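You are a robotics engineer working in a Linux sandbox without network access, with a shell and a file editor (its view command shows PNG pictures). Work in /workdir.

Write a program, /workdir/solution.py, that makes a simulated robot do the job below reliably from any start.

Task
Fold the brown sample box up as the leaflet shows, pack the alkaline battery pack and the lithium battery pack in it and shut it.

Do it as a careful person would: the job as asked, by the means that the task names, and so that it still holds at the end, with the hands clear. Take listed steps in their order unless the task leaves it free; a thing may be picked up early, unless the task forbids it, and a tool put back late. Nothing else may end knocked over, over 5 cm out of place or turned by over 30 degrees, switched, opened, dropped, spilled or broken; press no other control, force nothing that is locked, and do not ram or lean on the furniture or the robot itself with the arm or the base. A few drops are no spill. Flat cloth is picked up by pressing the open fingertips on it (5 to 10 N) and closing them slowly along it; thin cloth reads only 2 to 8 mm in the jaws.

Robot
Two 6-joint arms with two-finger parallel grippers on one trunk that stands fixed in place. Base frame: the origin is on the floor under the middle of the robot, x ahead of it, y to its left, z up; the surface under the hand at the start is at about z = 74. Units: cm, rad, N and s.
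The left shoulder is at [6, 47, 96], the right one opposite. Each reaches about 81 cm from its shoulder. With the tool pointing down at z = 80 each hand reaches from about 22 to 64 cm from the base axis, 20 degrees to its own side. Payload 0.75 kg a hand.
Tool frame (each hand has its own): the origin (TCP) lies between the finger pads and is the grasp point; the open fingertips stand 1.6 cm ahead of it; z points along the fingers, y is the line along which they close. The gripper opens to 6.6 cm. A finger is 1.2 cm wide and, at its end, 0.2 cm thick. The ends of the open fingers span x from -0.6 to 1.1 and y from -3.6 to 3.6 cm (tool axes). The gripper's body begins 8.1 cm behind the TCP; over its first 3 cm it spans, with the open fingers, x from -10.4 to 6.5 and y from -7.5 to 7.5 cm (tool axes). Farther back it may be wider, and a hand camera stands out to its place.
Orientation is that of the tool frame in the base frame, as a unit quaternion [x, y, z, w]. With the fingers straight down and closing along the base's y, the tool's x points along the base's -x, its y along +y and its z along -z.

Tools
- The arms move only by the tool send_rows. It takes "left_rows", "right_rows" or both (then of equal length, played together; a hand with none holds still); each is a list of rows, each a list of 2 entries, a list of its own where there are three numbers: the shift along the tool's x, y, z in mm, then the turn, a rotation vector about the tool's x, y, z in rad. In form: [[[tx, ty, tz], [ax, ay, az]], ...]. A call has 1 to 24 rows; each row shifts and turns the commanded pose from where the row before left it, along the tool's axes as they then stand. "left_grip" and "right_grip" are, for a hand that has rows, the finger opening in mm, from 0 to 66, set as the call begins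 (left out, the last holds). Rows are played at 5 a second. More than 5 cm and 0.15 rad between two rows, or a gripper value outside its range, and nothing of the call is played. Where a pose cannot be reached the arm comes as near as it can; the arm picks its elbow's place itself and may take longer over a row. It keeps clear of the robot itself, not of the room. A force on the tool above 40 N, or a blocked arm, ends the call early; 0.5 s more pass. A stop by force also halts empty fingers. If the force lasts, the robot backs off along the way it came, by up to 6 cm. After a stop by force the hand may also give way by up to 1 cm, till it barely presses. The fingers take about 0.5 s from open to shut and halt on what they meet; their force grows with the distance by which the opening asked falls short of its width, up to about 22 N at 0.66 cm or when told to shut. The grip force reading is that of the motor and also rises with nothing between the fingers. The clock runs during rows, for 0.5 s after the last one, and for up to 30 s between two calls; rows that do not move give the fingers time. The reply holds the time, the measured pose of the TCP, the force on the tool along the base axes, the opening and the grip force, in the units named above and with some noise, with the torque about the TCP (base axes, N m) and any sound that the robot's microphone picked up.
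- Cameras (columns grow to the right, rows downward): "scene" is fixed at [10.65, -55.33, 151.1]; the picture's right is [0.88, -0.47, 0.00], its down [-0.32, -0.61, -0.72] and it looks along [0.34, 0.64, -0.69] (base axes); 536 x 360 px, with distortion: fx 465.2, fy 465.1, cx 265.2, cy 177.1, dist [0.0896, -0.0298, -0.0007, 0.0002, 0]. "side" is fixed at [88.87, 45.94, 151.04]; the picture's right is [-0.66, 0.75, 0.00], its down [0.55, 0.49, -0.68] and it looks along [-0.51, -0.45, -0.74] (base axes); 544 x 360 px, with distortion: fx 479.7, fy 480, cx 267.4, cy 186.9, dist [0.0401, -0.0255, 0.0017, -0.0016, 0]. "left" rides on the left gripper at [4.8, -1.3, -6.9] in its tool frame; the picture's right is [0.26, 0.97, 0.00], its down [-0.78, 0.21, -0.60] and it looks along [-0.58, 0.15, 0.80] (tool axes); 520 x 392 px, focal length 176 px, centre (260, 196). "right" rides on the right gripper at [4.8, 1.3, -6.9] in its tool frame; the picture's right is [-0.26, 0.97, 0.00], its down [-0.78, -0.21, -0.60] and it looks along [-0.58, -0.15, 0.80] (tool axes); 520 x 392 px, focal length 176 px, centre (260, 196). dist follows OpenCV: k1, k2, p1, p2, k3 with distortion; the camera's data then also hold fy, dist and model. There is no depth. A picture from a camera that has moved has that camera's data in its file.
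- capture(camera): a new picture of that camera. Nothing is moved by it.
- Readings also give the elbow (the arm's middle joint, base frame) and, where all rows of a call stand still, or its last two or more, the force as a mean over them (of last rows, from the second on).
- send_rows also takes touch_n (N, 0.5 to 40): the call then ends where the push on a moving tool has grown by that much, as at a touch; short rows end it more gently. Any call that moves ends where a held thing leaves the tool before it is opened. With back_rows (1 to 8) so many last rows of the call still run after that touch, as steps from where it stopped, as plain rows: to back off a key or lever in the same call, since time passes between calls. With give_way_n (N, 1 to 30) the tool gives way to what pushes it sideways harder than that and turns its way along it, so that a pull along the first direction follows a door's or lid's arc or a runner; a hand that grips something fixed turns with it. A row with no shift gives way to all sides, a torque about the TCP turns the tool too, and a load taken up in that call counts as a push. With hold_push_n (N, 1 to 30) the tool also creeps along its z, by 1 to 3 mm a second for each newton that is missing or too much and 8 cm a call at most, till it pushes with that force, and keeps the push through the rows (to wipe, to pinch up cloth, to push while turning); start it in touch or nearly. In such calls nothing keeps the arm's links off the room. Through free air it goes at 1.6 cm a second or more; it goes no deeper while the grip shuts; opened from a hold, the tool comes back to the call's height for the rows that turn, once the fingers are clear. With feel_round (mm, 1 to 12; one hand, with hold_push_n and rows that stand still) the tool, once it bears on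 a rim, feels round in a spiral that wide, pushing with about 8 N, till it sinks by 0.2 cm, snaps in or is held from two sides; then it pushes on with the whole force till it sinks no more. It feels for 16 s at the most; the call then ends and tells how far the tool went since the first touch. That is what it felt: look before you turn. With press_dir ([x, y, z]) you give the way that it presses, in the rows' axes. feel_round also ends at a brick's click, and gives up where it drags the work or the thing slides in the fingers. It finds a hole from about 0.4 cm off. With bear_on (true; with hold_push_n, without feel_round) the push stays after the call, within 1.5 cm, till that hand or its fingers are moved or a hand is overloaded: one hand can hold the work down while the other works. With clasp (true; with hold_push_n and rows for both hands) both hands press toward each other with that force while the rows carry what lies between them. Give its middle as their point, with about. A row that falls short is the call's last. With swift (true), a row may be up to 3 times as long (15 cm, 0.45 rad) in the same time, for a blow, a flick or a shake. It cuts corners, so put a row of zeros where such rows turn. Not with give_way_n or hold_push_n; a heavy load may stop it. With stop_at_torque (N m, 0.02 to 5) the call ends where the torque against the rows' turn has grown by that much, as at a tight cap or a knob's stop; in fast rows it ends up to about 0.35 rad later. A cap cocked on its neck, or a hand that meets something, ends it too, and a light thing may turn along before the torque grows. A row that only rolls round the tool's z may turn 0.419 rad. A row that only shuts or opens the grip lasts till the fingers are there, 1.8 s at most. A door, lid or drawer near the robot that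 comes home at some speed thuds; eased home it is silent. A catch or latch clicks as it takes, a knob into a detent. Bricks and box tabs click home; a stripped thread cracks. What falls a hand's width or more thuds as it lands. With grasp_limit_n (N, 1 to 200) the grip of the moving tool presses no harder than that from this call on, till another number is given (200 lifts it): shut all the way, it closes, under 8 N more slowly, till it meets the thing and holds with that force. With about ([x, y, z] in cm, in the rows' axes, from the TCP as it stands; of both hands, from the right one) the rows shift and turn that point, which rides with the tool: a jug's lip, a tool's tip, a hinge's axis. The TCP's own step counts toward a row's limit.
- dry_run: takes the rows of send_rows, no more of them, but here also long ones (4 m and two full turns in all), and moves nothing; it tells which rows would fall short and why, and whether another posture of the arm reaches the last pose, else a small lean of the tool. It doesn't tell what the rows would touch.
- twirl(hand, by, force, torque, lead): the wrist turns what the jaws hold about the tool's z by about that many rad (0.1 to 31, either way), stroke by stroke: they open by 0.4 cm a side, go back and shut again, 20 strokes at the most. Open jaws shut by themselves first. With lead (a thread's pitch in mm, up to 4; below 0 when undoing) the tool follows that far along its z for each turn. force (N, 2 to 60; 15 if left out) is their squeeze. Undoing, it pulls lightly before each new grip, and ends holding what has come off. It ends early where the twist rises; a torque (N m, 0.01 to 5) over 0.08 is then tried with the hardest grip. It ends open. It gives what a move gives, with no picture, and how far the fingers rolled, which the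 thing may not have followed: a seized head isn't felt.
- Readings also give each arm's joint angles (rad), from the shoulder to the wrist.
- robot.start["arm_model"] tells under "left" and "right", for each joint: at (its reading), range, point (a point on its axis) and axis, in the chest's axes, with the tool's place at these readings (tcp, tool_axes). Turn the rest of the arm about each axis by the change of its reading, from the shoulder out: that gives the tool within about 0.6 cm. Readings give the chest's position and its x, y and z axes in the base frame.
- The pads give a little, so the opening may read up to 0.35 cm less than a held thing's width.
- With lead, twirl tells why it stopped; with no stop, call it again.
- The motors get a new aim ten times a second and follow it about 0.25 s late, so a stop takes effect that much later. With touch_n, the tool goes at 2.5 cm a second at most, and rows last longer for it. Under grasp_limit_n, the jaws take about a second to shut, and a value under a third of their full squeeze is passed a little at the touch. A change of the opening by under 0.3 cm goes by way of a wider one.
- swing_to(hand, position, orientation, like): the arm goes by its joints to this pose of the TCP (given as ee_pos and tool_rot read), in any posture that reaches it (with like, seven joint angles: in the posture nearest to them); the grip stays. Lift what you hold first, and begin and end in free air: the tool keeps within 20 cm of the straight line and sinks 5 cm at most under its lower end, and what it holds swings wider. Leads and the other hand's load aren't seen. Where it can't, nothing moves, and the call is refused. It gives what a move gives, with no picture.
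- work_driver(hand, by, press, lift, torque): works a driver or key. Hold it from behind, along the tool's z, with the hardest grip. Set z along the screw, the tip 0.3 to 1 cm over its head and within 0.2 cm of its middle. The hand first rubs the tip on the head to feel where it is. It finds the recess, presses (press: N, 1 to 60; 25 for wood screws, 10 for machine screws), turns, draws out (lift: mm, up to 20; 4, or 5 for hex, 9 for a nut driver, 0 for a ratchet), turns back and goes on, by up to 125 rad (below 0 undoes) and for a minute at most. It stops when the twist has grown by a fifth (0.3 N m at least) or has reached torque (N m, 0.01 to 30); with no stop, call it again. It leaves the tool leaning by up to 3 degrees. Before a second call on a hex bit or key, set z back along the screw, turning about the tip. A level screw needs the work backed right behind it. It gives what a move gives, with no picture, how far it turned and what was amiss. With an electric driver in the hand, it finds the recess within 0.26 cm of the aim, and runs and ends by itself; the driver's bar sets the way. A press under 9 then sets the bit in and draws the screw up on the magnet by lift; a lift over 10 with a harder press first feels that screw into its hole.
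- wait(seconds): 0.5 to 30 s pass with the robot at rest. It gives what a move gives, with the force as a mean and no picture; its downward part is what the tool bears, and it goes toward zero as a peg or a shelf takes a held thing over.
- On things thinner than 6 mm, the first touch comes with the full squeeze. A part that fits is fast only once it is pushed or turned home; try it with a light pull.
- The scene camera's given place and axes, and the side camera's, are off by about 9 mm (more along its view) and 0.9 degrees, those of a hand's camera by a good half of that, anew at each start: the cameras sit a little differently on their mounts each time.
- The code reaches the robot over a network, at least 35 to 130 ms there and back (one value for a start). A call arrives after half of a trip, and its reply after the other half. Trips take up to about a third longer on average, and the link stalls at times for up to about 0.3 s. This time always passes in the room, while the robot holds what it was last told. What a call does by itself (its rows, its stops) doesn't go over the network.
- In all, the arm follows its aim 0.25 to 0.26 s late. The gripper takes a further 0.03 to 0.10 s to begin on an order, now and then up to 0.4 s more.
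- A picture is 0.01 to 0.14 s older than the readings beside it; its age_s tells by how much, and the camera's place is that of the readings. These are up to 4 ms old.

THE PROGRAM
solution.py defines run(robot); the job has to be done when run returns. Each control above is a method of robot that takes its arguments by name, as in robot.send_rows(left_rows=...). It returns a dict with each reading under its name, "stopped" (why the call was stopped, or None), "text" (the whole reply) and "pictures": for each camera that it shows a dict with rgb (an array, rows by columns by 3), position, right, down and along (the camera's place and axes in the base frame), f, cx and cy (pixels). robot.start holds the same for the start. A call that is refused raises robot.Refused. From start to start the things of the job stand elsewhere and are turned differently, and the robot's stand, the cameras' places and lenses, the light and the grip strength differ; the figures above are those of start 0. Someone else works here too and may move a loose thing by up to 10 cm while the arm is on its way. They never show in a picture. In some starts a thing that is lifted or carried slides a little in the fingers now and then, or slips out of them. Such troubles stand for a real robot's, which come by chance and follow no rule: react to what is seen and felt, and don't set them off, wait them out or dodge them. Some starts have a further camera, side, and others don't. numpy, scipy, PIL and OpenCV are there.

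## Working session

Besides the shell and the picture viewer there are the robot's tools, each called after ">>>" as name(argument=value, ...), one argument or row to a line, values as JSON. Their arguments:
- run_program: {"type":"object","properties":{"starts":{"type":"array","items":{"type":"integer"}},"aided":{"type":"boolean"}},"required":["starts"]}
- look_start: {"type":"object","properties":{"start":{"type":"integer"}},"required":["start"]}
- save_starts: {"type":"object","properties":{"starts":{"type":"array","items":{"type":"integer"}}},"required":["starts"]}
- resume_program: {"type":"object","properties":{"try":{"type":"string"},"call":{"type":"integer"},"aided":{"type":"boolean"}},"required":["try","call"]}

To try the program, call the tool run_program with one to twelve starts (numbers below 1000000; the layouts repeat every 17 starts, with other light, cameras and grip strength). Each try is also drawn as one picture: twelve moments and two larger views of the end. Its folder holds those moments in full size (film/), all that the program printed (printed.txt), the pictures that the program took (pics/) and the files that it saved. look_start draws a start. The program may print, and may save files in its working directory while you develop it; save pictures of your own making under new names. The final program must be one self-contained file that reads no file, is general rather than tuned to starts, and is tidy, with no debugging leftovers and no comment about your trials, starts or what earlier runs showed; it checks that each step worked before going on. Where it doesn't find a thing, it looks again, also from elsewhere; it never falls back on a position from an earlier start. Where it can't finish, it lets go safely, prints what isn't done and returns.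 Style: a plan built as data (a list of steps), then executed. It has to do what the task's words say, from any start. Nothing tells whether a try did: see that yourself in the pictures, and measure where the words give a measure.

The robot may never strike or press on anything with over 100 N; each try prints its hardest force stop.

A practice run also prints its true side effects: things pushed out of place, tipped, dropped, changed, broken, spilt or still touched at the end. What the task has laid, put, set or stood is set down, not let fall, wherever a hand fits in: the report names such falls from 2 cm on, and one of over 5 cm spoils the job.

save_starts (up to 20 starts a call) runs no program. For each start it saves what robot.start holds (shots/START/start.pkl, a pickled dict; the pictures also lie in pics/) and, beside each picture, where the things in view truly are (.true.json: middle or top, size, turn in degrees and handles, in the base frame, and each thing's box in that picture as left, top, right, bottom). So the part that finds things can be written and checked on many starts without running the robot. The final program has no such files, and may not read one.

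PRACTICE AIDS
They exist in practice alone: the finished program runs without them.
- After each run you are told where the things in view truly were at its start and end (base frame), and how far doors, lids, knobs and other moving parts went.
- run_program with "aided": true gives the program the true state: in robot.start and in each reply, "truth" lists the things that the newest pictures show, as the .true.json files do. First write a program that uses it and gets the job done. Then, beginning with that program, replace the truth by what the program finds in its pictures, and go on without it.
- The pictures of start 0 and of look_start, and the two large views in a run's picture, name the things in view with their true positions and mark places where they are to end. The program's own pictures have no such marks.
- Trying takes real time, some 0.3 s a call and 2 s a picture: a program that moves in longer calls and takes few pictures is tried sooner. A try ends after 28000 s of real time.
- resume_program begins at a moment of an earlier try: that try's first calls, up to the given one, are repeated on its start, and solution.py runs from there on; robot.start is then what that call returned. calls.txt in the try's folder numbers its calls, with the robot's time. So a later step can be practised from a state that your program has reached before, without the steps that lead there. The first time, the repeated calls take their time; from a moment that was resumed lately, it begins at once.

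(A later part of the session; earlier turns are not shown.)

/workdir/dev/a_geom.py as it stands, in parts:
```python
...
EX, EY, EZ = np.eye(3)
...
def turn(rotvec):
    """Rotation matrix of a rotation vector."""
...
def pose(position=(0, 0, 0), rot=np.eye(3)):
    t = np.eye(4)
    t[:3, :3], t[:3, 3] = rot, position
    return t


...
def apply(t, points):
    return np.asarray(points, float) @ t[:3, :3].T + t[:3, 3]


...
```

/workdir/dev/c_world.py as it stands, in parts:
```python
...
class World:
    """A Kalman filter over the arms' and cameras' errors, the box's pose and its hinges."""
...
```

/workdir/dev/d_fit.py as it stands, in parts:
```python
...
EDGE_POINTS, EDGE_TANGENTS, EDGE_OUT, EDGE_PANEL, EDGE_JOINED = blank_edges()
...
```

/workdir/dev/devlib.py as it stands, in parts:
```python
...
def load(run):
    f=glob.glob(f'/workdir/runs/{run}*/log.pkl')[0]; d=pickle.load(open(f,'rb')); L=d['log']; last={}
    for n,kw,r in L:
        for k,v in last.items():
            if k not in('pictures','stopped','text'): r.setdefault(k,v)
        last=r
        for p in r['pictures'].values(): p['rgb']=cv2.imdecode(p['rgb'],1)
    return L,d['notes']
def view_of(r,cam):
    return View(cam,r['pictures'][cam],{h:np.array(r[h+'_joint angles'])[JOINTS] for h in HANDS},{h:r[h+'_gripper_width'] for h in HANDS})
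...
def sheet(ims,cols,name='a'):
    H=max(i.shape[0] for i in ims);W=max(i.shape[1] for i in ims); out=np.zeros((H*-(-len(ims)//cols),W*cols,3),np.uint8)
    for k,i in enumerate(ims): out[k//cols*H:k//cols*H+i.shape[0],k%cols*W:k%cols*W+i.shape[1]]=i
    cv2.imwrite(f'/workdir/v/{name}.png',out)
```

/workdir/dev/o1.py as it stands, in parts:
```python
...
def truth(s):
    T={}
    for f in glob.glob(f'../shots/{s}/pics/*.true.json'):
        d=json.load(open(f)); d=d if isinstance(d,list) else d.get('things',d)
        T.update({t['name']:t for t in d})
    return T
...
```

View /workdir/runs/048_start6/film.png

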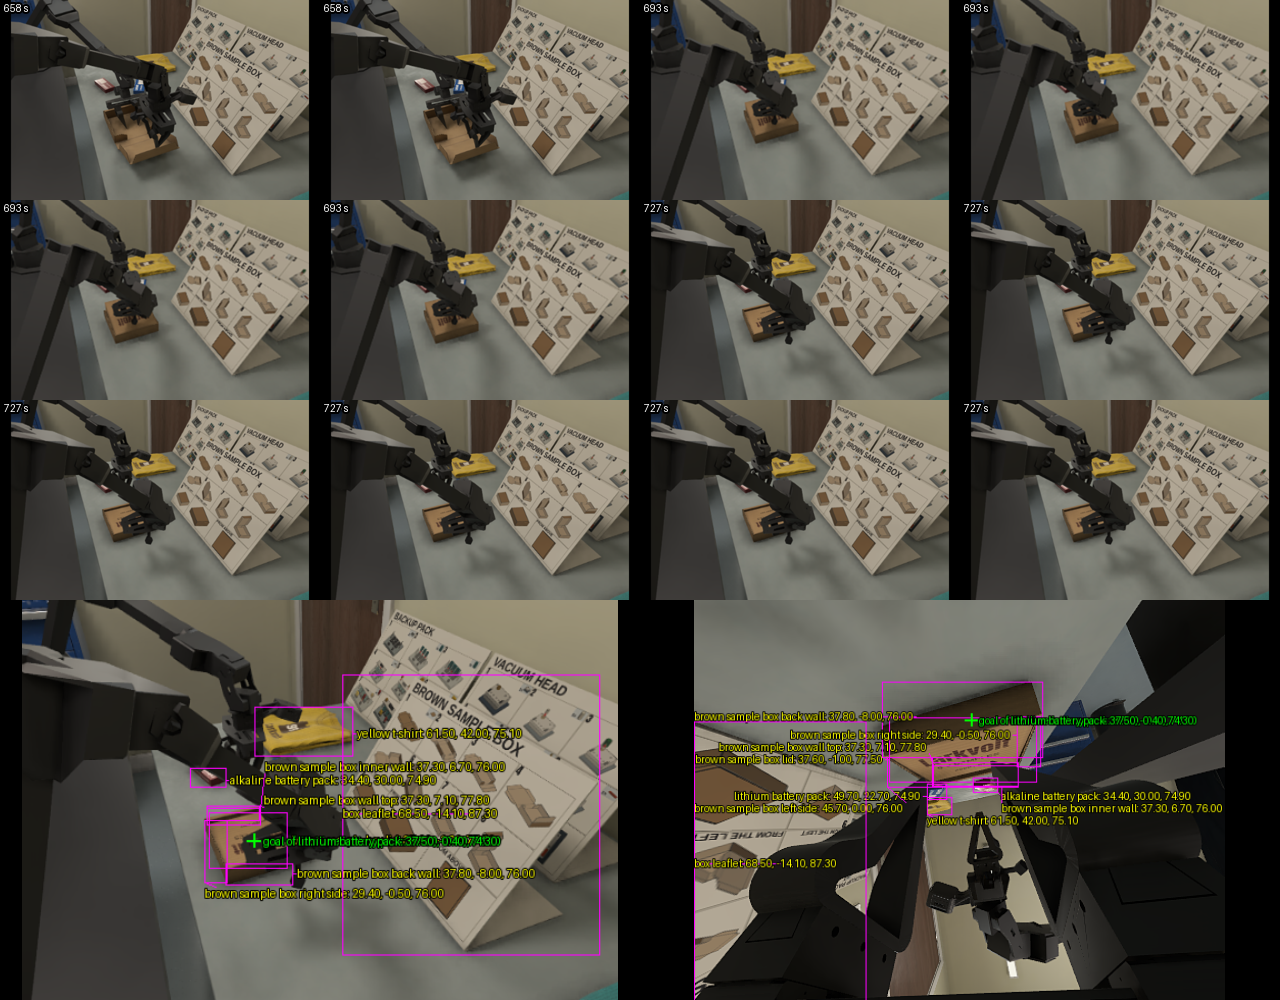

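```bash
cd /workdir/dev; cat devlib.py t3.py o1.py mkmark.py; cat clear.py; for d in ../runs/0*; do echo -n "$(basename $d):$(ls $d/pics 2>/dev/null | grep -c png) "; done; python3 -c "
import json,glob
for t in json.load(open(glob.glob('/workdir/shots/0/pics/*scene.true.json')[0]))['things']:
    if 'brown' not in t['name']: print(t)"
```

```text
import pickle, sys, glob, os, numpy as np, cv2
np.set_printoptions(precision=2,suppress=True,linewidth=200)
D='/workdir/dev/'
def source(files): return ''.join(open(D+f).read() for f in files)
def parts(): return sorted(os.path.basename(f) for f in glob.glob(D+'[a-z]_*.py'))
exec(compile(source(parts()),'sol','exec'))
def load(run):
    f=glob.glob(f'/workdir/runs/{run}*/log.pkl')[0]; d=pickle.load(open(f,'rb')); L=d['log']; last={}
    for n,kw,r in L:
        for k,v in last.items():
            if k not in('pictures','stopped','text'): r.setdefault(k,v)
        last=r
        for p in r['pictures'].values(): p['rgb']=cv2.imdecode(p['rgb'],1)
    return L,d['notes']
def view_of(r,cam):
    return View(cam,r['pictures'][cam],{h:np.array(r[h+'_joint angles'])[JOINTS] for h in HANDS},{h:r[h+'_gripper_width'] for h in HANDS})
def overlay(w,v,x=None,S=2,mask=True):
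    x=w.x if x is None else x
    im=cv2.resize(v.lens['rgb'][...,::-1],None,fx=S,fy=S,interpolation=cv2.INTER_CUBIC); im=(255*(im/255.)**.8).astype(np.uint8)
    m=robot_mask(w,v); e=Edges(w,v,x,m)
    for p,k in zip(e.pixels,e.kind): cv2.circle(im,tuple((((p+.5)*S-.5)*4).round().astype(int)),5,[(255,0,0),(0,160,0),(0,0,255)][k],-1,shift=2)
    if mask: cv2.drawContours(im,cv2.findContours(cv2.resize(m,None,fx=S,fy=S),cv2.RETR_LIST,cv2.CHAIN_APPROX_SIMPLE)[0],-1,(0,255,255),1)
    return im
def sheet(ims,cols,name='a'):
    H=max(i.shape[0] for i in ims);W=max(i.shape[1] for i in ims); out=np.zeros((H*-(-len(ims)//cols),W*cols,3),np.uint8)
    for k,i in enumerate(ims): out[k//cols*H:k//cols*H+i.shape[0],k%cols*W:k%cols*W+i.shape[1]]=i
    cv2.imwrite(f'/workdir/v/{name}.png',out)
from devlib import *
import re
L,N=load(sys.argv[1]); ks=set()
for i,(n,kw,r) in enumerate(L):
    ks|=set(r)
    for l in r.get('text','').split('\n'):
        if not re.match(r'(left|right)_|clock|chest|truth|pict',l) and l.strip() and 'camera' not in l: print(i,l[:200])
print(ks)
from devlib import *
import json
def truth(s):
    T={}
    for f in glob.glob(f'../shots/{s}/pics/*.true.json'):
        d=json.load(open(f)); d=d if isinstance(d,list) else d.get('things',d)
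        T.update({t['name']:t for t in d})
    return T
def views(s):
    st=pickle.load(open(f'../shots/{s}/start.pkl','rb')); return st,{c:view_of(st,c) for c in st['pictures']}
if __name__=='__main__':
    ims=[]
    for s in range(17):
        st,V=views(s); w=World(st); T=truth(s)
        gx,gy=np.meshgrid(np.arange(80,0,-1/3),np.arange(65,-65,-1/3),indexing='ij'); P=np.stack([gx,gy,gx*0+74],-1)
        out=np.zeros(gx.shape+(3,),np.uint8)
        for c in ('scene','side'):
            if c not in V: continue
            v=V[c]; pc=apply(inverse(w.camera(v)),P); px=v.pixels(pc).astype(np.float32); ok=v.inside(px)&(np.abs(pc[...,0]/pc[...,2])<.8)
            im=cv2.remap(v.lens['rgb'][...,::-1].copy(),px[...,0],px[...,1],1); out[ok]=np.maximum(out,im)[ok]
        for x in (20,40,60): cv2.line(out,(0,(80-x)*3),(390,(80-x)*3),(0,255,0),1)
        for y in (-40,0,40): cv2.line(out,((65-y)*3,0),((65-y)*3,240),(0,255,0),1)
        cv2.putText(out,str(s),(3,15),0,.6,(0,255,255),2); ims.append(out)
        l=T.get('box leaflet'); print(s,T['brown sample box']['centre'][:2],l and (l['centre'],l['yaw']),[ (t['centre'][:2]) for n,t in T.items() if 'battery' in n])
    sheet(ims[:16],4)
from devlib import *
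import base64
d=pickle.load(open(glob.glob(f'/workdir/runs/{sys.argv[1]}*/log.pkl')[0],'rb')); N=d['notes']; key=sys.argv[2]
if ('mark',key) in N: m=N['mark',key]
else:
    L,N=load(sys.argv[1]); k=int(key); st=dict(L[0][2]); w=World(st)
    st['pictures']={c:{a:v for a,v in p.items() if a!='rgb'} for c,p in st['pictures'].items()}
    cmd={h:w.chains[h].forward(np.array(st[h+'_joint angles'])[JOINTS]) for h in HANDS}; T={}
    for n,kw,r in L[:k+1]:
        T.update({t['name'].replace('brown sample box', '').strip(): t for t in r.get('truth', [])})
        if n=='swing_to': cmd[kw['hand']]=pose(kw['position'],Rotation.from_quat(kw['orientation']).as_matrix())
        if n=='send_rows':
            for h in HANDS:
                for a,b in kw.get(h+'_rows',[]): cmd[h]=cmd[h]@pose(np.array(a)/10,turn(np.array(b)))
    x,cov=N[max(i for i in N if isinstance(i,int) and i<=k)]
    m={'start':st,'x':x,'cov':cov,'call':k,'truth':T}
    for h in HANDS: m[h]={'command':cmd[h]}
print('RESUME = %r'%base64.b64encode(pickle.dumps(m))); print('resume at call',m['call'],file=sys.stderr)
from devlib import *
def spheres(hand, T, w, joints=None):
    s = 1 if hand == 'right' else -1
    S = []
    for k in (1, -1):
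        S += [(0.25, k*(w/2+.1), 1.2, .5), (0.2, k*(w/2+.55), -.3, 1.0), (0, k*(w/2+1), -2.5, 1.6), (0, k*(w/2+1.4), -5, 2.2)]
    S += [(0, y, -10, 2.6) for y in (-5.2, -2.6, 0, 2.6, 5.2)] + [(-5, 0, -11, 2.6), (-8.1, 0, -10, 2.6), (4.6, 1.3*s, -8.7, 2.5), (0, 0, -13.5, 3.5), (0, 0, -17, 3.3), (0,0,-20.5,3.2)]
    S = np.array(S); P = apply(T, S[:, :3]); r = S[:, 3]
    if joints is not None:
        f = np.linspace(joints[4], joints[2], 7)[1:]; P = np.vstack([P, f]); r = np.r_[r, [3.2]*6]
    return P, r
LAB = ['tip','f1','f2','f3']*2 + ['rail']*5 + ['br1','br2','cam','body','body','wrist'] + ['arm']*6
def between(a, b):
    d = np.linalg.norm(a[0][:, None] - b[0], axis=2) - a[1][:, None] - b[1]
    i, j = np.unravel_index(d.argmin(), d.shape); return d.min(), LAB[i] + '-' + LAB[j]
gy, gx = np.nonzero(LABELS[::10, ::10] >= 0); FLAT = np.c_[gx/2-14, gy/2-18, gx*0+.125]; FLATL = LABELS[::10, ::10][gy, gx]
def cloud(angles, root='floor'):
    P = panel_poses(angles); back = inverse(P[root]); out = FLAT.copy()
    for i, n in enumerate(NAMES): out[FLATL == i] = apply(back @ P[n], FLAT[FLATL == i])
    return out
def to_box(a, C, skip=('tip', 'f1')):
    keep = np.array([l not in skip for l in LAB[:len(a[1])]]); P, r = a[0][keep], a[1][keep]
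    d = np.linalg.norm(P[:, None] - C, axis=2) - r[:, None] - .125; i, j = np.unravel_index(d.argmin(), d.shape)
    t = P[:, 2] - r; L = np.array(LAB[:len(a[1])])[keep]
    return (d.min(), L[i] + '-' + str(NAMES[FLATL[j]])) if d.min() < t.min() else (t.min(), L[t.argmin()] + '-table')
002_start1:9 003_start6:13 004_start14:28 004_start2:28 004_start6:28 005_start6:15 006_start13:6 006_start2:6 006_start6:12 007_start6:7 008_start6:6 009_start6:6 010_start6:9 011_start6:13 012_start6:11 013_start6:1 014_start6:3 015_start0:25 015_start6:19 016_start16:4 017_start6:19 018_start6:18 019_start6:8 020_start6:12 021_start6:15 022_start6:15 023_start6:5 024_start6:4 025_start6:8 026_start6:7 027_start6:3 028_start6:26 029_start6:17 030_start6:8 031_start6:14 032_start6:11 033_start6:14 034_start6:10 035_start6:42 036_start6:3 037_start6:19 038_start6:2 039_start6:3 040_start6:10 041_start6:14 042_start6:10 043_start6:6 044_start6:20 045_start6:17 046_start6:10 047_start6:8 048_start6:9 {'name': 'alkaline battery pack', 'centre': [38.2, 23.4, 74.9], 'size': [10.8, 5.0, 1.9], 'yaw': -89.0, 'tilt': 0, 'foot_top_z': [74.0, 75.9], 'box': [190, 152, 210, 178]}
{'name': 'lithium battery pack', 'centre': [55.3, 24.2, 74.9], 'size': [10.8, 5.0, 1.9], 'yaw': -143.0, 'tilt': 0, 'foot_top_z': [74.0, 75.9], 'box': [263, 132, 286, 144]}
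{'name': 'yellow t-shirt', 'centre': [66.5, 47.0, 75.1], 'corners': [[55.6, 56.3, 75.4], [55.4, 37.1, 75.0], [77.8, 36.4, 74.9], [77.7, 57.1, 74.7]], 'top_z': 77.2, 'own_corners': [[78.5, 49.4, 75.3], [78.3, 42.8, 74.9], [69.7, 40.0, 74.9], [69.8, 54.2, 75.1]], 'lies_open': 0.27, 'neck': [79.0, 47.2, 74.8], 'box': [281, 66, 300, 92]}
```

```bash
cd /workdir/dev; python3 - <<'E'
import cv2,glob,numpy as np
ims=[]
for s in range(17):
    im=cv2.imread(glob.glob(f'/workdir/shots/{s}/pics/*scene.png')[0]); im=cv2.resize(im,(400,270),interpolation=cv2.INTER_AREA); cv2.putText(im,str(s),(4,16),0,.6,(0,255,255),2); ims.append(im)
ims+= [0*ims[0]]*3
cv2.imwrite('/workdir/v/a.png',np.vstack([np.hstack(ims[i:i+4]) for i in range(0,20,4)]))
E
```

```text
(no output)
```

View /workdir/v/a.png

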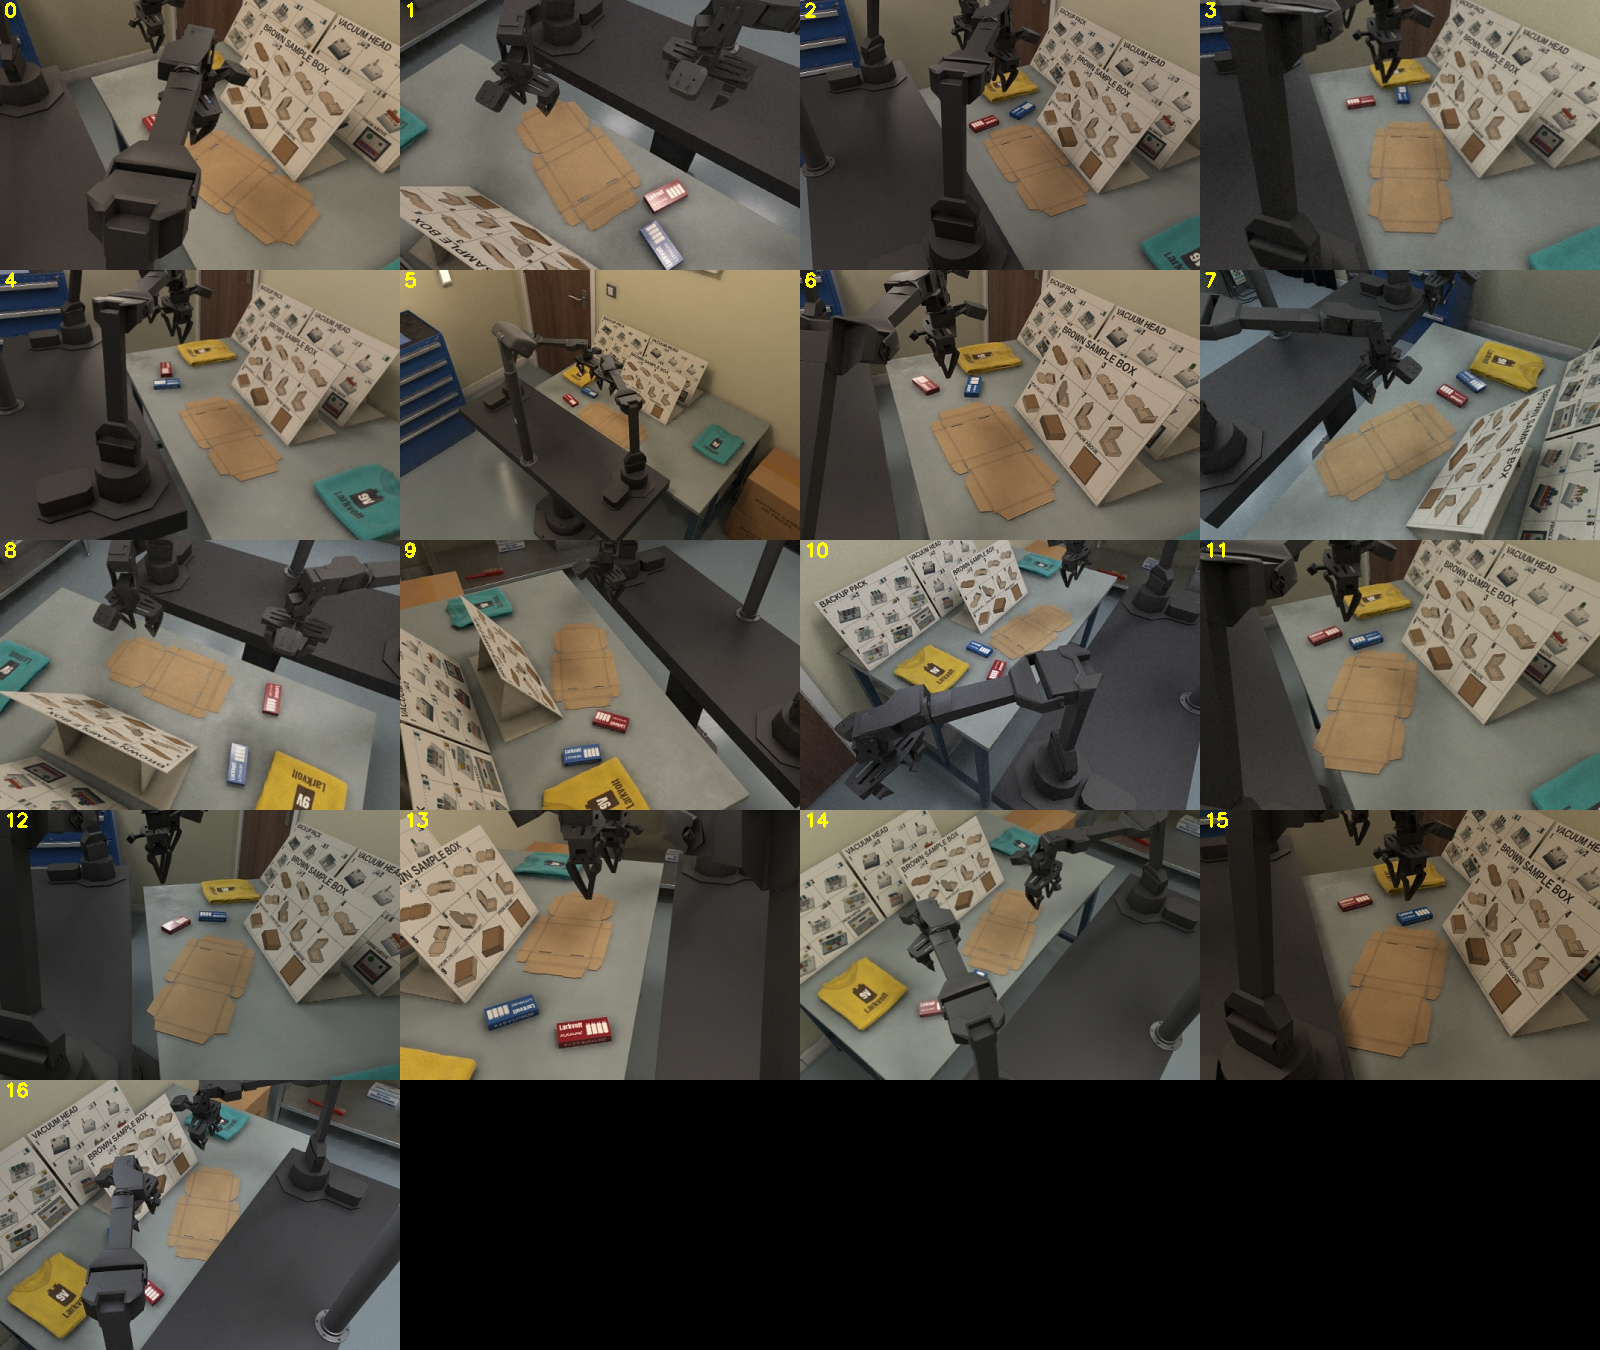

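```bash
cd /workdir/dev; python3 - <<'E'
from o1 import *
for s in range(17):
    T=truth(s); l=T.get('box leaflet'); b=T['brown sample box']
    P=apply(pose([*b['centre'][:2],0],turn(np.radians(b['yaw'])*EZ)),EDGE_POINTS)
    print(s,b['centre'][:2],b['yaw'],'x %.1f..%.1f'%(P[:,0].min(),P[:,0].max()),l and {k:l[k] for k in l if k not in('name','box')},[ (t['centre'][:2],t['yaw']) for n,t in sorted(T.items()) if 'battery' in n], [n for n in T if 'brown' not in n and 'batt' not in n and n!='box leaflet'])
E
python3 o1.py >/dev/null
```

```text
0 [48.7, -0.5] -163.0 x 34.6..65.8 None [([38.2, 23.4], -89.0), ([55.3, 24.2], -143.0)] ['yellow t-shirt']
1 [39.4, -12.5] 158.0 x 20.6..54.0 {'centre': [69.4, -13.0, 87.3], 'size': [42.0, 19.3, 26.5], 'yaw': -85.0, 'tilt': 0, 'foot_top_z': [74.0, 100.5]} [([33.2, 9.8], 153.0), ([45.1, 14.9], -114.0)] []
2 [42.9, -11.7] 178.0 x 30.8..55.0 None [([36.4, 9.3], -173.0), ([54.0, 10.8], 22.0)] []
3 [41.1, -12.2] 157.0 x 22.0..55.8 None [([34.0, 19.9], 176.0), ([51.3, 19.6], 74.0)] []
4 [44.8, -20.5] 179.0 x 32.8..56.8 None [([38.7, 22.7], -105.0), ([35.2, 10.5], 166.0)] []
5 [33.8, -14.9] 1.0 x 21.8..45.8 None [([31.4, 23.9], -98.0), ([45.2, 20.2], -84.0)] []
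6 [43.4, -2.2] -176.0 x 31.0..55.8 None [([34.4, 30.0], 106.0), ([49.7, 22.7], 64.0)] ['yellow t-shirt']
7 [43.5, -12.3] 151.0 x 22.7..58.6 None [([50.0, 11.5], 168.0), ([53.3, 21.8], -24.0)] []
8 [40.2, -19.1] -177.0 x 27.9..52.5 {'centre': [69.9, -24.6, 87.3], 'size': [42.0, 19.3, 26.5], 'yaw': -88.0, 'tilt': 0, 'foot_top_z': [74.0, 100.5]} [([34.1, 10.8], 12.0), ([58.9, 8.6], -165.0)] []
9 [43.9, -8.9] 159.0 x 25.4..58.4 None [([45.5, 14.5], -46.0), ([58.8, 21.2], 162.0)] []
10 [47.3, -8.8] 168.0 x 31.9..60.8 None [([44.7, 17.7], 105.0), ([58.3, 11.1], -176.0)] []
11 [41.4, -7.9] 146.0 x 19.3..56.9 None [([35.6, 21.5], 10.0), ([47.3, 12.8], -179.0)] []
12 [42.1, -7.4] 150.0 x 21.0..57.3 None [([33.9, 17.1], 36.0), ([49.0, 21.0], 166.0)] []
13 [46.1, -11.6] -177.0 x 33.8..58.4 None [([32.9, 20.4], -158.0), ([49.7, 18.4], 37.0)] []
14 [43.9, -6.1] -163.0 x 29.8..61.0 None [([42.9, 31.2], -132.0), ([38.2, 16.3], -77.0)] ['yellow t-shirt']
15 [38.3, -17.6] 148.0 x 16.7..53.7 None [([33.0, 15.2], 9.0), ([49.3, 1.0], 5.0)] []
16 [29.9, -16.1] -156.0 x 15.2..49.3 {'centre': [59.5, -20.6, 87.3], 'size': [42.0, 19.3, 26.5], 'yaw': -91.0, 'tilt': 0, 'foot_top_z': [74.0, 100.5]} [([30.7, 16.3], 172.0), ([50.9, 7.9], 136.0)] []
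```

View /workdir/v/a.png

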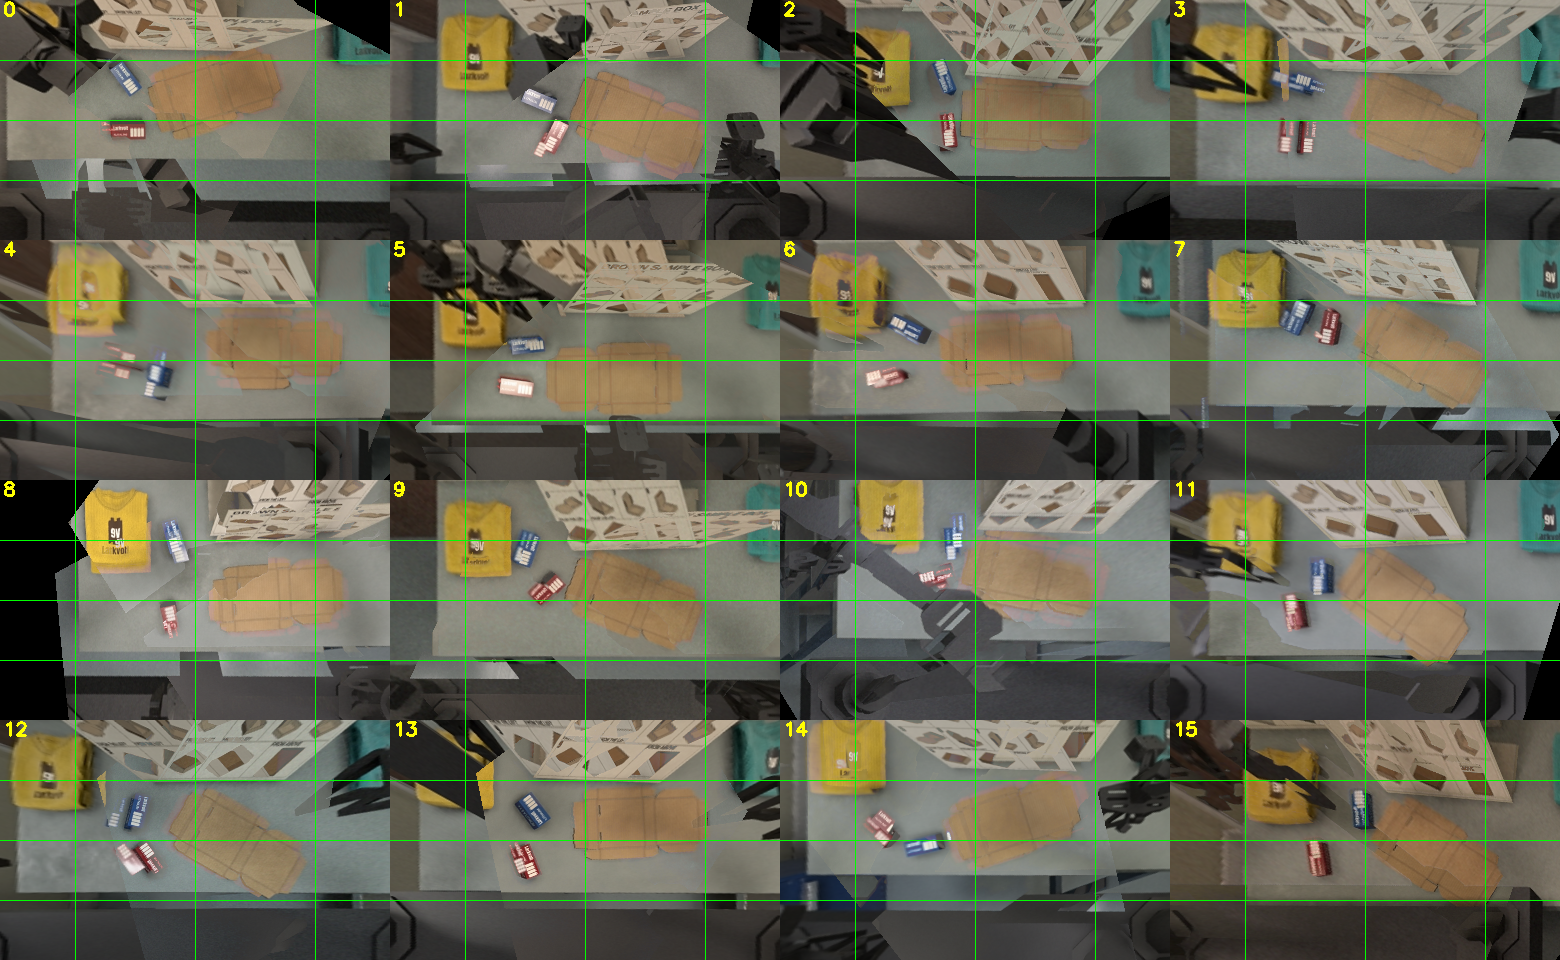

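```bash
cd /workdir/runs; for r in 021 028 029 035 037 040; do echo == $r; grep -h 'STEP\|look' $r*/log.txt | sed -E 's/ +/ /g; s/#([0-9]+) t[0-9]+ [^|]*\|/#\1/' | cut -c1-150 | head -${N:-45}; done | awk 'NR<150'
```

```text
== 021
STEP 1 loosen_side (1,)
STEP 2 loosen_side (-1,)
STEP 3 raise_side (-1,)
STEP 4 raise_side (1,)
STEP 5 turn_ear (1, -1)
 say('STEP', i, f.__name__, a); f(s, *a); s.done = i + 1; s.mark(str(i + 1))
== 028
STEP 3 raise_side (-1,)
 look right 0.95 37.5 1.5 -0.00 183.5 #52 ls=16 rs=22
 look left 0.98 37.5 1.4 -0.01 182.7 #56 ls=16 rs=22
 look left 0.85 37.2 1.2 -0.01 184.0 #63 lfe=-2 ls=82 rs=22
STEP 4 raise_side (1,)
 look left 0.95 41.1 1.1 -0.01 184.7 #71 lfe=-2 ls=82 rs=22
 look left 0.95 41.4 0.6 -0.01 182.5 #78 lfe=-2 ls=82 rbe=-39 rfe=-39 rs=92
STEP 5 turn_ear (1, -1)
 look left 0.88 41.4 0.5 -0.01 182.5 #84 lfe=-2 ls=82 rbe=-39 rfe=-39 rs=92
 look left 0.93 41.4 0.7 -0.00 182.6 #89 ls=82 rbe=-38 rfe=93 rs=81
STEP 6 turn_ear (-1, -1)
 look left 0.85 38.1 0.4 0.01 182.3 #97 ls=82 rbe=-38 rfe=93 rs=81
 look left 0.83 38.1 0.3 0.01 182.9 #102 lfe=88 ls=72 rbe=-38 rfe=93 rs=81
STEP 7 turn_ear (-1, 1)
 look left 0.73 37.7 -0.0 -0.02 183.0 #108 lfe=88 ls=72 rbe=-38 rfe=93 rs=81
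 look right 0.82 38.1 0.1 -0.02 182.5 #113 lfe=88 ls=72 rbe=-38 rfe=93 rs=81
 look right 0.83 38.0 0.2 -0.02 182.6 #118 lbe=85 lfe=88 ls=70 rbe=-38 rfe=93 rs=81
STEP 8 turn_ear (1, 1)
 look right 0.75 40.7 -0.1 -0.01 182.2 #125 lbe=85 lfe=88 ls=70 rbe=-38 rfe=92 rs=81
 look right 0.85 40.8 -0.0 -0.02 182.1 #130 lbe=85 lfe=88 ls=70 rbe=91 rfe=92 rs=81
STEP 9 raise_front ()
 look right 0.83 40.5 0.0 -0.02 182.2 #136 lbe=85 lfe=88 ls=70 rbe=91 rfe=92 rs=81
 look left 0.82 40.5 0.1 -0.03 181.9 #140 lbe=85 lfe=88 ls=70 rbe=91 rfe=92 rs=81
 look left 0.88 40.3 -0.3 -0.03 181.7 #146 fw=18 lbe=85 lfe=88 ls=70 rbe=91 rfe=92 rs=81
 look left 0.96 40.4 -0.3 -0.04 181.5 #149 fw=18 lbe=85 lfe=88 ls=70 rbe=91 rfe=92 rs=81
 look left 0.92 40.1 -0.5 -0.04 181.0 #155 fw=44 lbe=85 lfe=88 ls=70 rbe=91 rfe=92 rs=81
STEP 10 raise_front ()
STEP 11 crimp_front ()
 look right 0.91 40.1 -0.7 -0.05 181.4 #158 fw=44 lbe=85 lfe=88 ls=70 rbe=91 rfe=92 rs=81
 look left 0.97 40.0 -0.6 -0.05 181.5 #162 fw=44 lbe=85 lfe=88 ls=70 rbe=91 rfe=92 rs=81
 look left 0.36 40.0 -0.6 -0.05 181.5 #167 fw=3 iw=107 lbe=85 lfe=88 ls=70 rbe=91 rfe=92 rs=81 wt=8
 look left 0.76 39.8 -0.5 -0.05 181.7 #170 fw=22 iw=62 lbe=85 lfe=88 ls=70 rbe=91 rfe=92 rs=81
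STEP 12 lock_front ()
 look left 0.96 39.7 -0.7 -0.05 182.0 #173 fw=22 iw=62 lbe=85 lfe=88 ls=70 rbe=91 rfe=92 rs=81
 look left 0.92 39.6 -0.9 -0.05 181.9 #178 fw=94 iw=93 lbe=85 lfe=137 ls=84 rbe=91 rfe=119 rs=81 wt=8
 say('STEP', i, f.__name__, a); f(s, *a); s.done = i + 1; s.mark(str(i + 1))
== 029
STEP 9 square_side (1,)
 look right 0.75 40.5 0.0 -0.03 181.9 #136 lbe=85 lfe=88 ls=70 rbe=91 rfe=92 rs=81
 look left 0.85 38.2 -0.4 -0.03 182.7 #142 lbe=85 lfe=88 ls=70 rbe=91 rfe=92 rs=81
 look left 0.91 38.1 -0.4 -0.03 182.7 #144 lbe=85 lfe=88 ls=70 rbe=91 rfe=92 rs=92
STEP 10 square_side (-1,)
 look left 0.85 38.1 -0.4 -0.04 182.0 #150 lbe=85 lfe=88 ls=70 rbe=91 rfe=92 rs=92
 look left 0.75 38.2 -0.4 -0.04 181.9 #152 lbe=85 lfe=88 ls=82 rbe=91 rfe=92 rs=92
STEP 11 raise_front ()
 look right 0.79 38.0 -0.4 -0.05 182.8 #158 lbe=85 lfe=88 ls=82 rbe=91 rfe=92 rs=92
 look left 0.87 38.0 -0.3 -0.05 182.6 #162 lbe=85 lfe=88 ls=82 rbe=91 rfe=92 rs=92
 look left 0.82 38.1 -0.7 -0.06 182.4 #168 fw=17 lbe=85 lfe=88 ls=82 rbe=91 rfe=92 rs=92
 look left 0.93 38.0 -0.6 -0.07 181.8 #171 fw=17 lbe=85 lfe=88 ls=82 rbe=91 rfe=92 rs=92
 look left 0.94 37.9 -0.7 -0.08 181.1 #177 fw=45 lbe=85 lfe=88 ls=82 rbe=91 rfe=92 rs=92
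STEP 12 crimp ('top', -0.5, (35, 68, 7))
 look right 0.78 37.9 -0.9 -0.08 181.7 #180 fw=45 lbe=85 lfe=88 ls=82 rbe=91 rfe=92 rs=92
 look left 0.95 37.8 -0.7 -0.09 181.6 #184 fw=45 lbe=85 lfe=88 ls=82 rbe=91 rfe=92 rs=92
 look left 0.83 37.7 -0.8 -0.09 181.2 #191 fw=39 lbe=85 lfe=88 ls=82 rbe=90 rfe=92 rs=92 wt=40
STEP 13 crimp ('inner', 0.6, (6, 60, 54))
 look left 0.90 37.7 -0.7 -0.09 181.0 #194 fw=39 lbe=85 lfe=88 ls=82 rbe=90 rfe=92 rs=92 wt=40
 look left 0.83 37.5 -0.6 -0.09 181.3 #201 fw=18 lbe=85 lfe=88 ls=82 rbe=90 rfe=92 rs=92 wt=59
STEP 14 lock_front ()
 look left 0.93 37.5 -0.8 -0.09 181.6 #204 fw=18 lbe=85 lfe=88 ls=82 rbe=90 rfe=92 rs=92 wt=59
 say('STEP', i, f.__name__, a); f(s, *a); s.done = i + 1; s.mark(str(i + 1))
== 035
STEP 3 stand_up ('side', -1, 150, 80)
 look right 0.95 37.5 1.5 -0.00 183.5 #52 ls=16 rs=22
 look left 0.97 37.5 1.4 -0.01 182.9 #56 ls=16 rs=22
 look left 0.94 37.1 1.1 -0.01 184.4 #63 lbe=-32 lfe=-32 ls=89 rs=22
STEP 4 stand_up ('side', 1, 146, 80)
 look left 0.93 41.1 0.9 -0.01 184.5 #71 lbe=-32 lfe=-32 ls=89 rs=22
 look left 0.96 41.2 0.4 -0.01 182.9 #78 lbe=-32 lfe=-32 ls=89 rbe=-21 rfe=-21 rs=88
STEP 5 turn_ear (1, -1)
 look left 0.92 41.2 0.5 -0.00 182.9 #84 lbe=-32 lfe=-32 ls=89 rbe=-21 rfe=-21 rs=88
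 look left 0.95 41.3 0.5 -0.00 183.0 #89 lbe=-32 lfe=-32 ls=89 rbe=-21 rfe=91 rs=77
STEP 6 turn_ear (1, 1)
 look left 0.87 41.1 0.6 -0.01 182.4 #95 lbe=-32 lfe=-32 ls=89 rbe=-21 rfe=91 rs=77
 look right 0.74 41.3 0.7 -0.02 182.9 #99 lbe=-32 lfe=-32 ls=89 rbe=-21 rfe=91 rs=77
 look right 0.86 41.4 0.8 -0.02 182.8 #104 lbe=-32 lfe=-32 ls=89 rbe=88 rfe=91 rs=78
STEP 7 turn_ear (-1, 1)
 look right 0.72 38.6 1.3 -0.02 184.5 #111 lbe=-32 lfe=-32 ls=88 rbe=88 rfe=91 rs=78
 look right 0.84 38.3 1.1 -0.02 182.2 #116 lbe=98 lfe=-32 ls=79 rbe=88 rfe=91 rs=78
STEP 8 turn_ear (-1, -1)
 look right 0.78 38.1 1.1 -0.03 182.4 #122 lbe=98 lfe=-32 ls=79 rbe=88 rfe=91 rs=78
 look left 0.82 38.2 1.3 -0.03 181.8 #127 lbe=98 lfe=-32 ls=79 rbe=88 rfe=91 rs=78
 look left 0.87 37.7 1.2 -0.03 184.5 #132 lbe=98 lfe=95 ls=74 rbe=88 rfe=91 rs=78
STEP 9 square_side (1,)
 look left 0.93 37.6 1.2 -0.03 184.9 #139 lbe=98 lfe=95 ls=74 rbe=88 rfe=91 rs=78
 look left 0.92 37.8 1.2 -0.03 184.7 #141 lbe=98 lfe=95 ls=74 rbe=88 rfe=91 rs=88
STEP 10 square_side (-1,)
 look left 0.82 37.9 1.4 -0.04 183.8 #147 lbe=98 lfe=95 ls=74 rbe=88 rfe=91 rs=88
 look left 0.78 37.9 1.5 -0.04 183.4 #149 lbe=98 lfe=95 ls=89 rbe=88 rfe=91 rs=88
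STEP 11 raise_front ()
 look right 0.79 37.8 1.2 -0.05 184.4 #155 lbe=98 lfe=95 ls=89 rbe=88 rfe=91 rs=88
 look left 0.79 37.6 1.3 -0.04 184.5 #159 lbe=98 lfe=95 ls=89 rbe=88 rfe=91 rs=88
 look left 0.80 37.5 1.1 -0.04 184.3 #165 fw=19 lbe=98 lfe=95 ls=89 rbe=88 rfe=91 rs=88
 look left 0.90 37.4 1.1 -0.06 184.0 #168 fw=19 lbe=98 lfe=95 ls=89 rbe=88 rfe=91 rs=88
 look left 0.92 37.2 1.1 -0.07 183.7 #174 fw=46 lbe=98 lfe=95 ls=89 rbe=88 rfe=91 rs=88
STEP 12 crimp ('top', -0.5, (28, 92, 7), 5)
 look right 0.80 37.3 0.9 -0.07 183.9 #177 fw=46 lbe=98 lfe=95 ls=89 rbe=88 rfe=91 rs=88
 look left 0.79 37.2 1.0 -0.08 183.6 #181 fw=46 lbe=98 lfe=95 ls=89 rbe=88 rfe=91 rs=88
 look left 0.82 37.3 0.9 -0.08 183.6 #188 fw=36 lbe=98 lfe=95 ls=89 rbe=88 rfe=91 rs=88 wt=55
STEP 13 set_front ()
 look left 0.71 37.2 1.1 -0.08 183.9 #191 fw=36 lbe=98 lfe=95 ls=89 rbe=88 rfe=91 rs=88 wt=55
 look left 0.67 37.2 1.0 -0.08 183.7 #197 fw=52 lbe=98 lfe=95 ls=89 rbe=88 rfe=91 rs=88 wt=55
STEP 14 lock_front ()
 look left 0.91 37.2 1.0 -0.08 183.8 #200 fw=52 lbe=98 lfe=95 ls=89 rbe=88 rfe=91 rs=88 wt=55
 look left 0.85 37.4 0.9 -0.09 183.8 #210 fw=90 iw=108 lbe=98 lfe=90 ls=89 rbe=88 rfe=90 rs=88 wt=73
 look left 0.98 37.1 0.9 -0.09 183.3 #213 fw=90 iw=107 lbe=98 lfe=90 ls=89 rbe=88 rfe=90 rs=88 wt=70
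STEP 15 raise_back ()
== 037
STEP 12 crimp ('top', -0.5, (18, 92, 7), 5)
 look right 0.80 37.8 -0.9 -0.09 181.7 #180 fw=45 lbe=85 lfe=88 ls=82 rbe=91 rfe=92 rs=92
 look left 0.97 37.8 -0.8 -0.09 181.5 #184 fw=45 lbe=85 lfe=88 ls=82 rbe=91 rfe=92 rs=92
 look left 0.64 37.8 -1.1 -0.09 181.2 #191 fw=28 lbe=85 lfe=88 ls=82 rbe=90 rfe=92 rs=92 wt=55
STEP 13 set_front ()
 look left 0.49 37.8 -1.1 -0.09 181.2 #194 fw=28 lbe=85 lfe=88 ls=82 rbe=90 rfe=92 rs=92 wt=55
 look left 0.61 37.3 -1.1 -0.09 180.5 #200 fw=48 lbe=85 lfe=88 ls=82 rbe=90 rfe=92 rs=92 wt=54
STEP 14 lock_front ()
 look left 0.97 37.5 -1.2 -0.08 180.9 #203 fw=48 lbe=85 lfe=88 ls=82 rbe=90 rfe=92 rs=92 wt=54
 look left 0.91 37.5 -1.3 -0.08 180.1 #216 fw=90 iw=107 lbe=85 lfe=90 ls=88 rbe=90 rfe=90 rs=92 wt=70
STEP 15 press_roll ()
 look left 0.56 37.5 -1.4 -0.09 180.1 #219 fw=90 iw=107 lbe=85 lfe=90 ls=88 rbe=90 rfe=90 rs=92 wt=70
 look left 0.78 37.4 -1.3 -0.09 180.1 #223 fw=89 iw=106 lbe=85 lfe=89 ls=88 rbe=90 rfe=90 rs=92 wt=70
STEP 16 raise_back ()
 look left 0.64 37.5 -1.4 -0.09 179.9 #228 fw=52 iw=62 lbe=85 lfe=87 ls=83 rbe=90 rfe=89 rs=92 wt=55
 look right 0.92 37.7 -1.3 -0.10 180.2 #232 fw=52 iw=62 lbe=85 lfe=87 ls=83 rbe=90 rfe=89 rs=92 wt=55
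 look right 0.97 37.7 -0.9 -0.10 179.9 #238 fw=52 iw=62 lbe=85 lfe=87 ls=82 rbe=90 rfe=89 rs=92 wt=55
 look right 0.94 37.6 -0.8 -0.10 180.2 #241 fw=52 iw=62 lbe=85 lfe=87 ls=82 rbe=90 rfe=89 rs=92 wt=55
 look right 0.96 37.6 -0.5 -0.10 180.2 #247 fw=51 iw=62 lbe=85 lfe=87 ls=82 rbe=90 rfe=89 rs=92 wt=55
 look right 0.92 37.5 -0.5 -0.11 180.4 #250 fw=51 iw=62 lbe=85 lfe=87 ls=82 rbe=90 rfe=89 rs=92 wt=55
 look right 0.96 37.7 -0.1 -0.11 180.7 #256 fw=51 iw=62 lbe=85 lfe=87 ls=82 rbe=90 rfe=89 rs=92 wt=55
 look right 0.95 37.6 -0.2 -0.11 180.9 #259 fw=51 iw=62 lbe=85 lfe=87 ls=82 rbe=90 rfe=89 rs=92 wt=55
 look right 0.97 37.8 0.1 -0.11 181.5 #265 fw=51 iw=62 lbe=85 lfe=87 ls=82 rbe=90 rfe=89 rs=92 wt=55
 say('STEP', i, f.__name__, a); f(s, *a); s.done = i + 1; s.mark(str(i + 1))
== 040
STEP 14 lock_front ()
 look left 0.98 37.5 -1.2 -0.08 180.9 #203 fw=48 lbe=85 lfe=88 ls=82 rbe=90 rfe=92 rs=92 wt=54
 look left 0.67 37.4 -1.3 -0.08 180.7 #218 fw=89 iw=99 lbe=85 lfe=89 ls=88 rbe=90 rfe=90 rs=92 wt=80
 look left 0.74 37.4 -1.3 -0.09 180.7 #222 fw=89 iw=87 lbe=85 lfe=89 ls=89 rbe=90 rfe=90 rs=92 wt=92
STEP 15 raise_back ()
 look left 0.62 37.4 -1.4 -0.09 180.8 #227 fw=89 iw=87 lbe=85 lfe=89 ls=89 rbe=90 rfe=90 rs=92 wt=92
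 look right 0.94 37.6 -1.5 -0.11 180.8 #231 fw=89 iw=87 lbe=85 lfe=89 ls=89 rbe=90 rfe=90 rs=92 wt=92
 look right 0.95 37.7 -1.4 -0.11 180.7 #237 fw=89 iw=87 lbe=85 lfe=89 ls=89 rbe=90 rfe=90 rs=92 wt=92
 look right 0.94 37.7 -1.4 -0.11 180.7 #240 fw=89 iw=87 lbe=85 lfe=89 ls=89 rbe=90 rfe=90 rs=92 wt=92
```

```bash
cd /workdir/dev; python3 - <<'E'
from devlib import *
L,N=load('035'); w=World(L[0][2]); ims=[]
for k,(n,kw,r) in enumerate(L):
    if n=='capture' and k+46 in (63,71,78,84,89,104,116,132,141,165,174,188,197,200,210,213):
        v=view_of(r,kw['camera']); w.x=N[k][0]; im=cv2.resize(v.lens['rgb'][...,::-1],None,fx=.8,fy=.8,interpolation=cv2.INTER_AREA); cv2.putText(im,'%d %s'%(k+46,kw['camera']),(4,14),0,.5,(0,255,255),1); ims.append(im)
sheet(ims,4)
E
```

```text
(no output)
```

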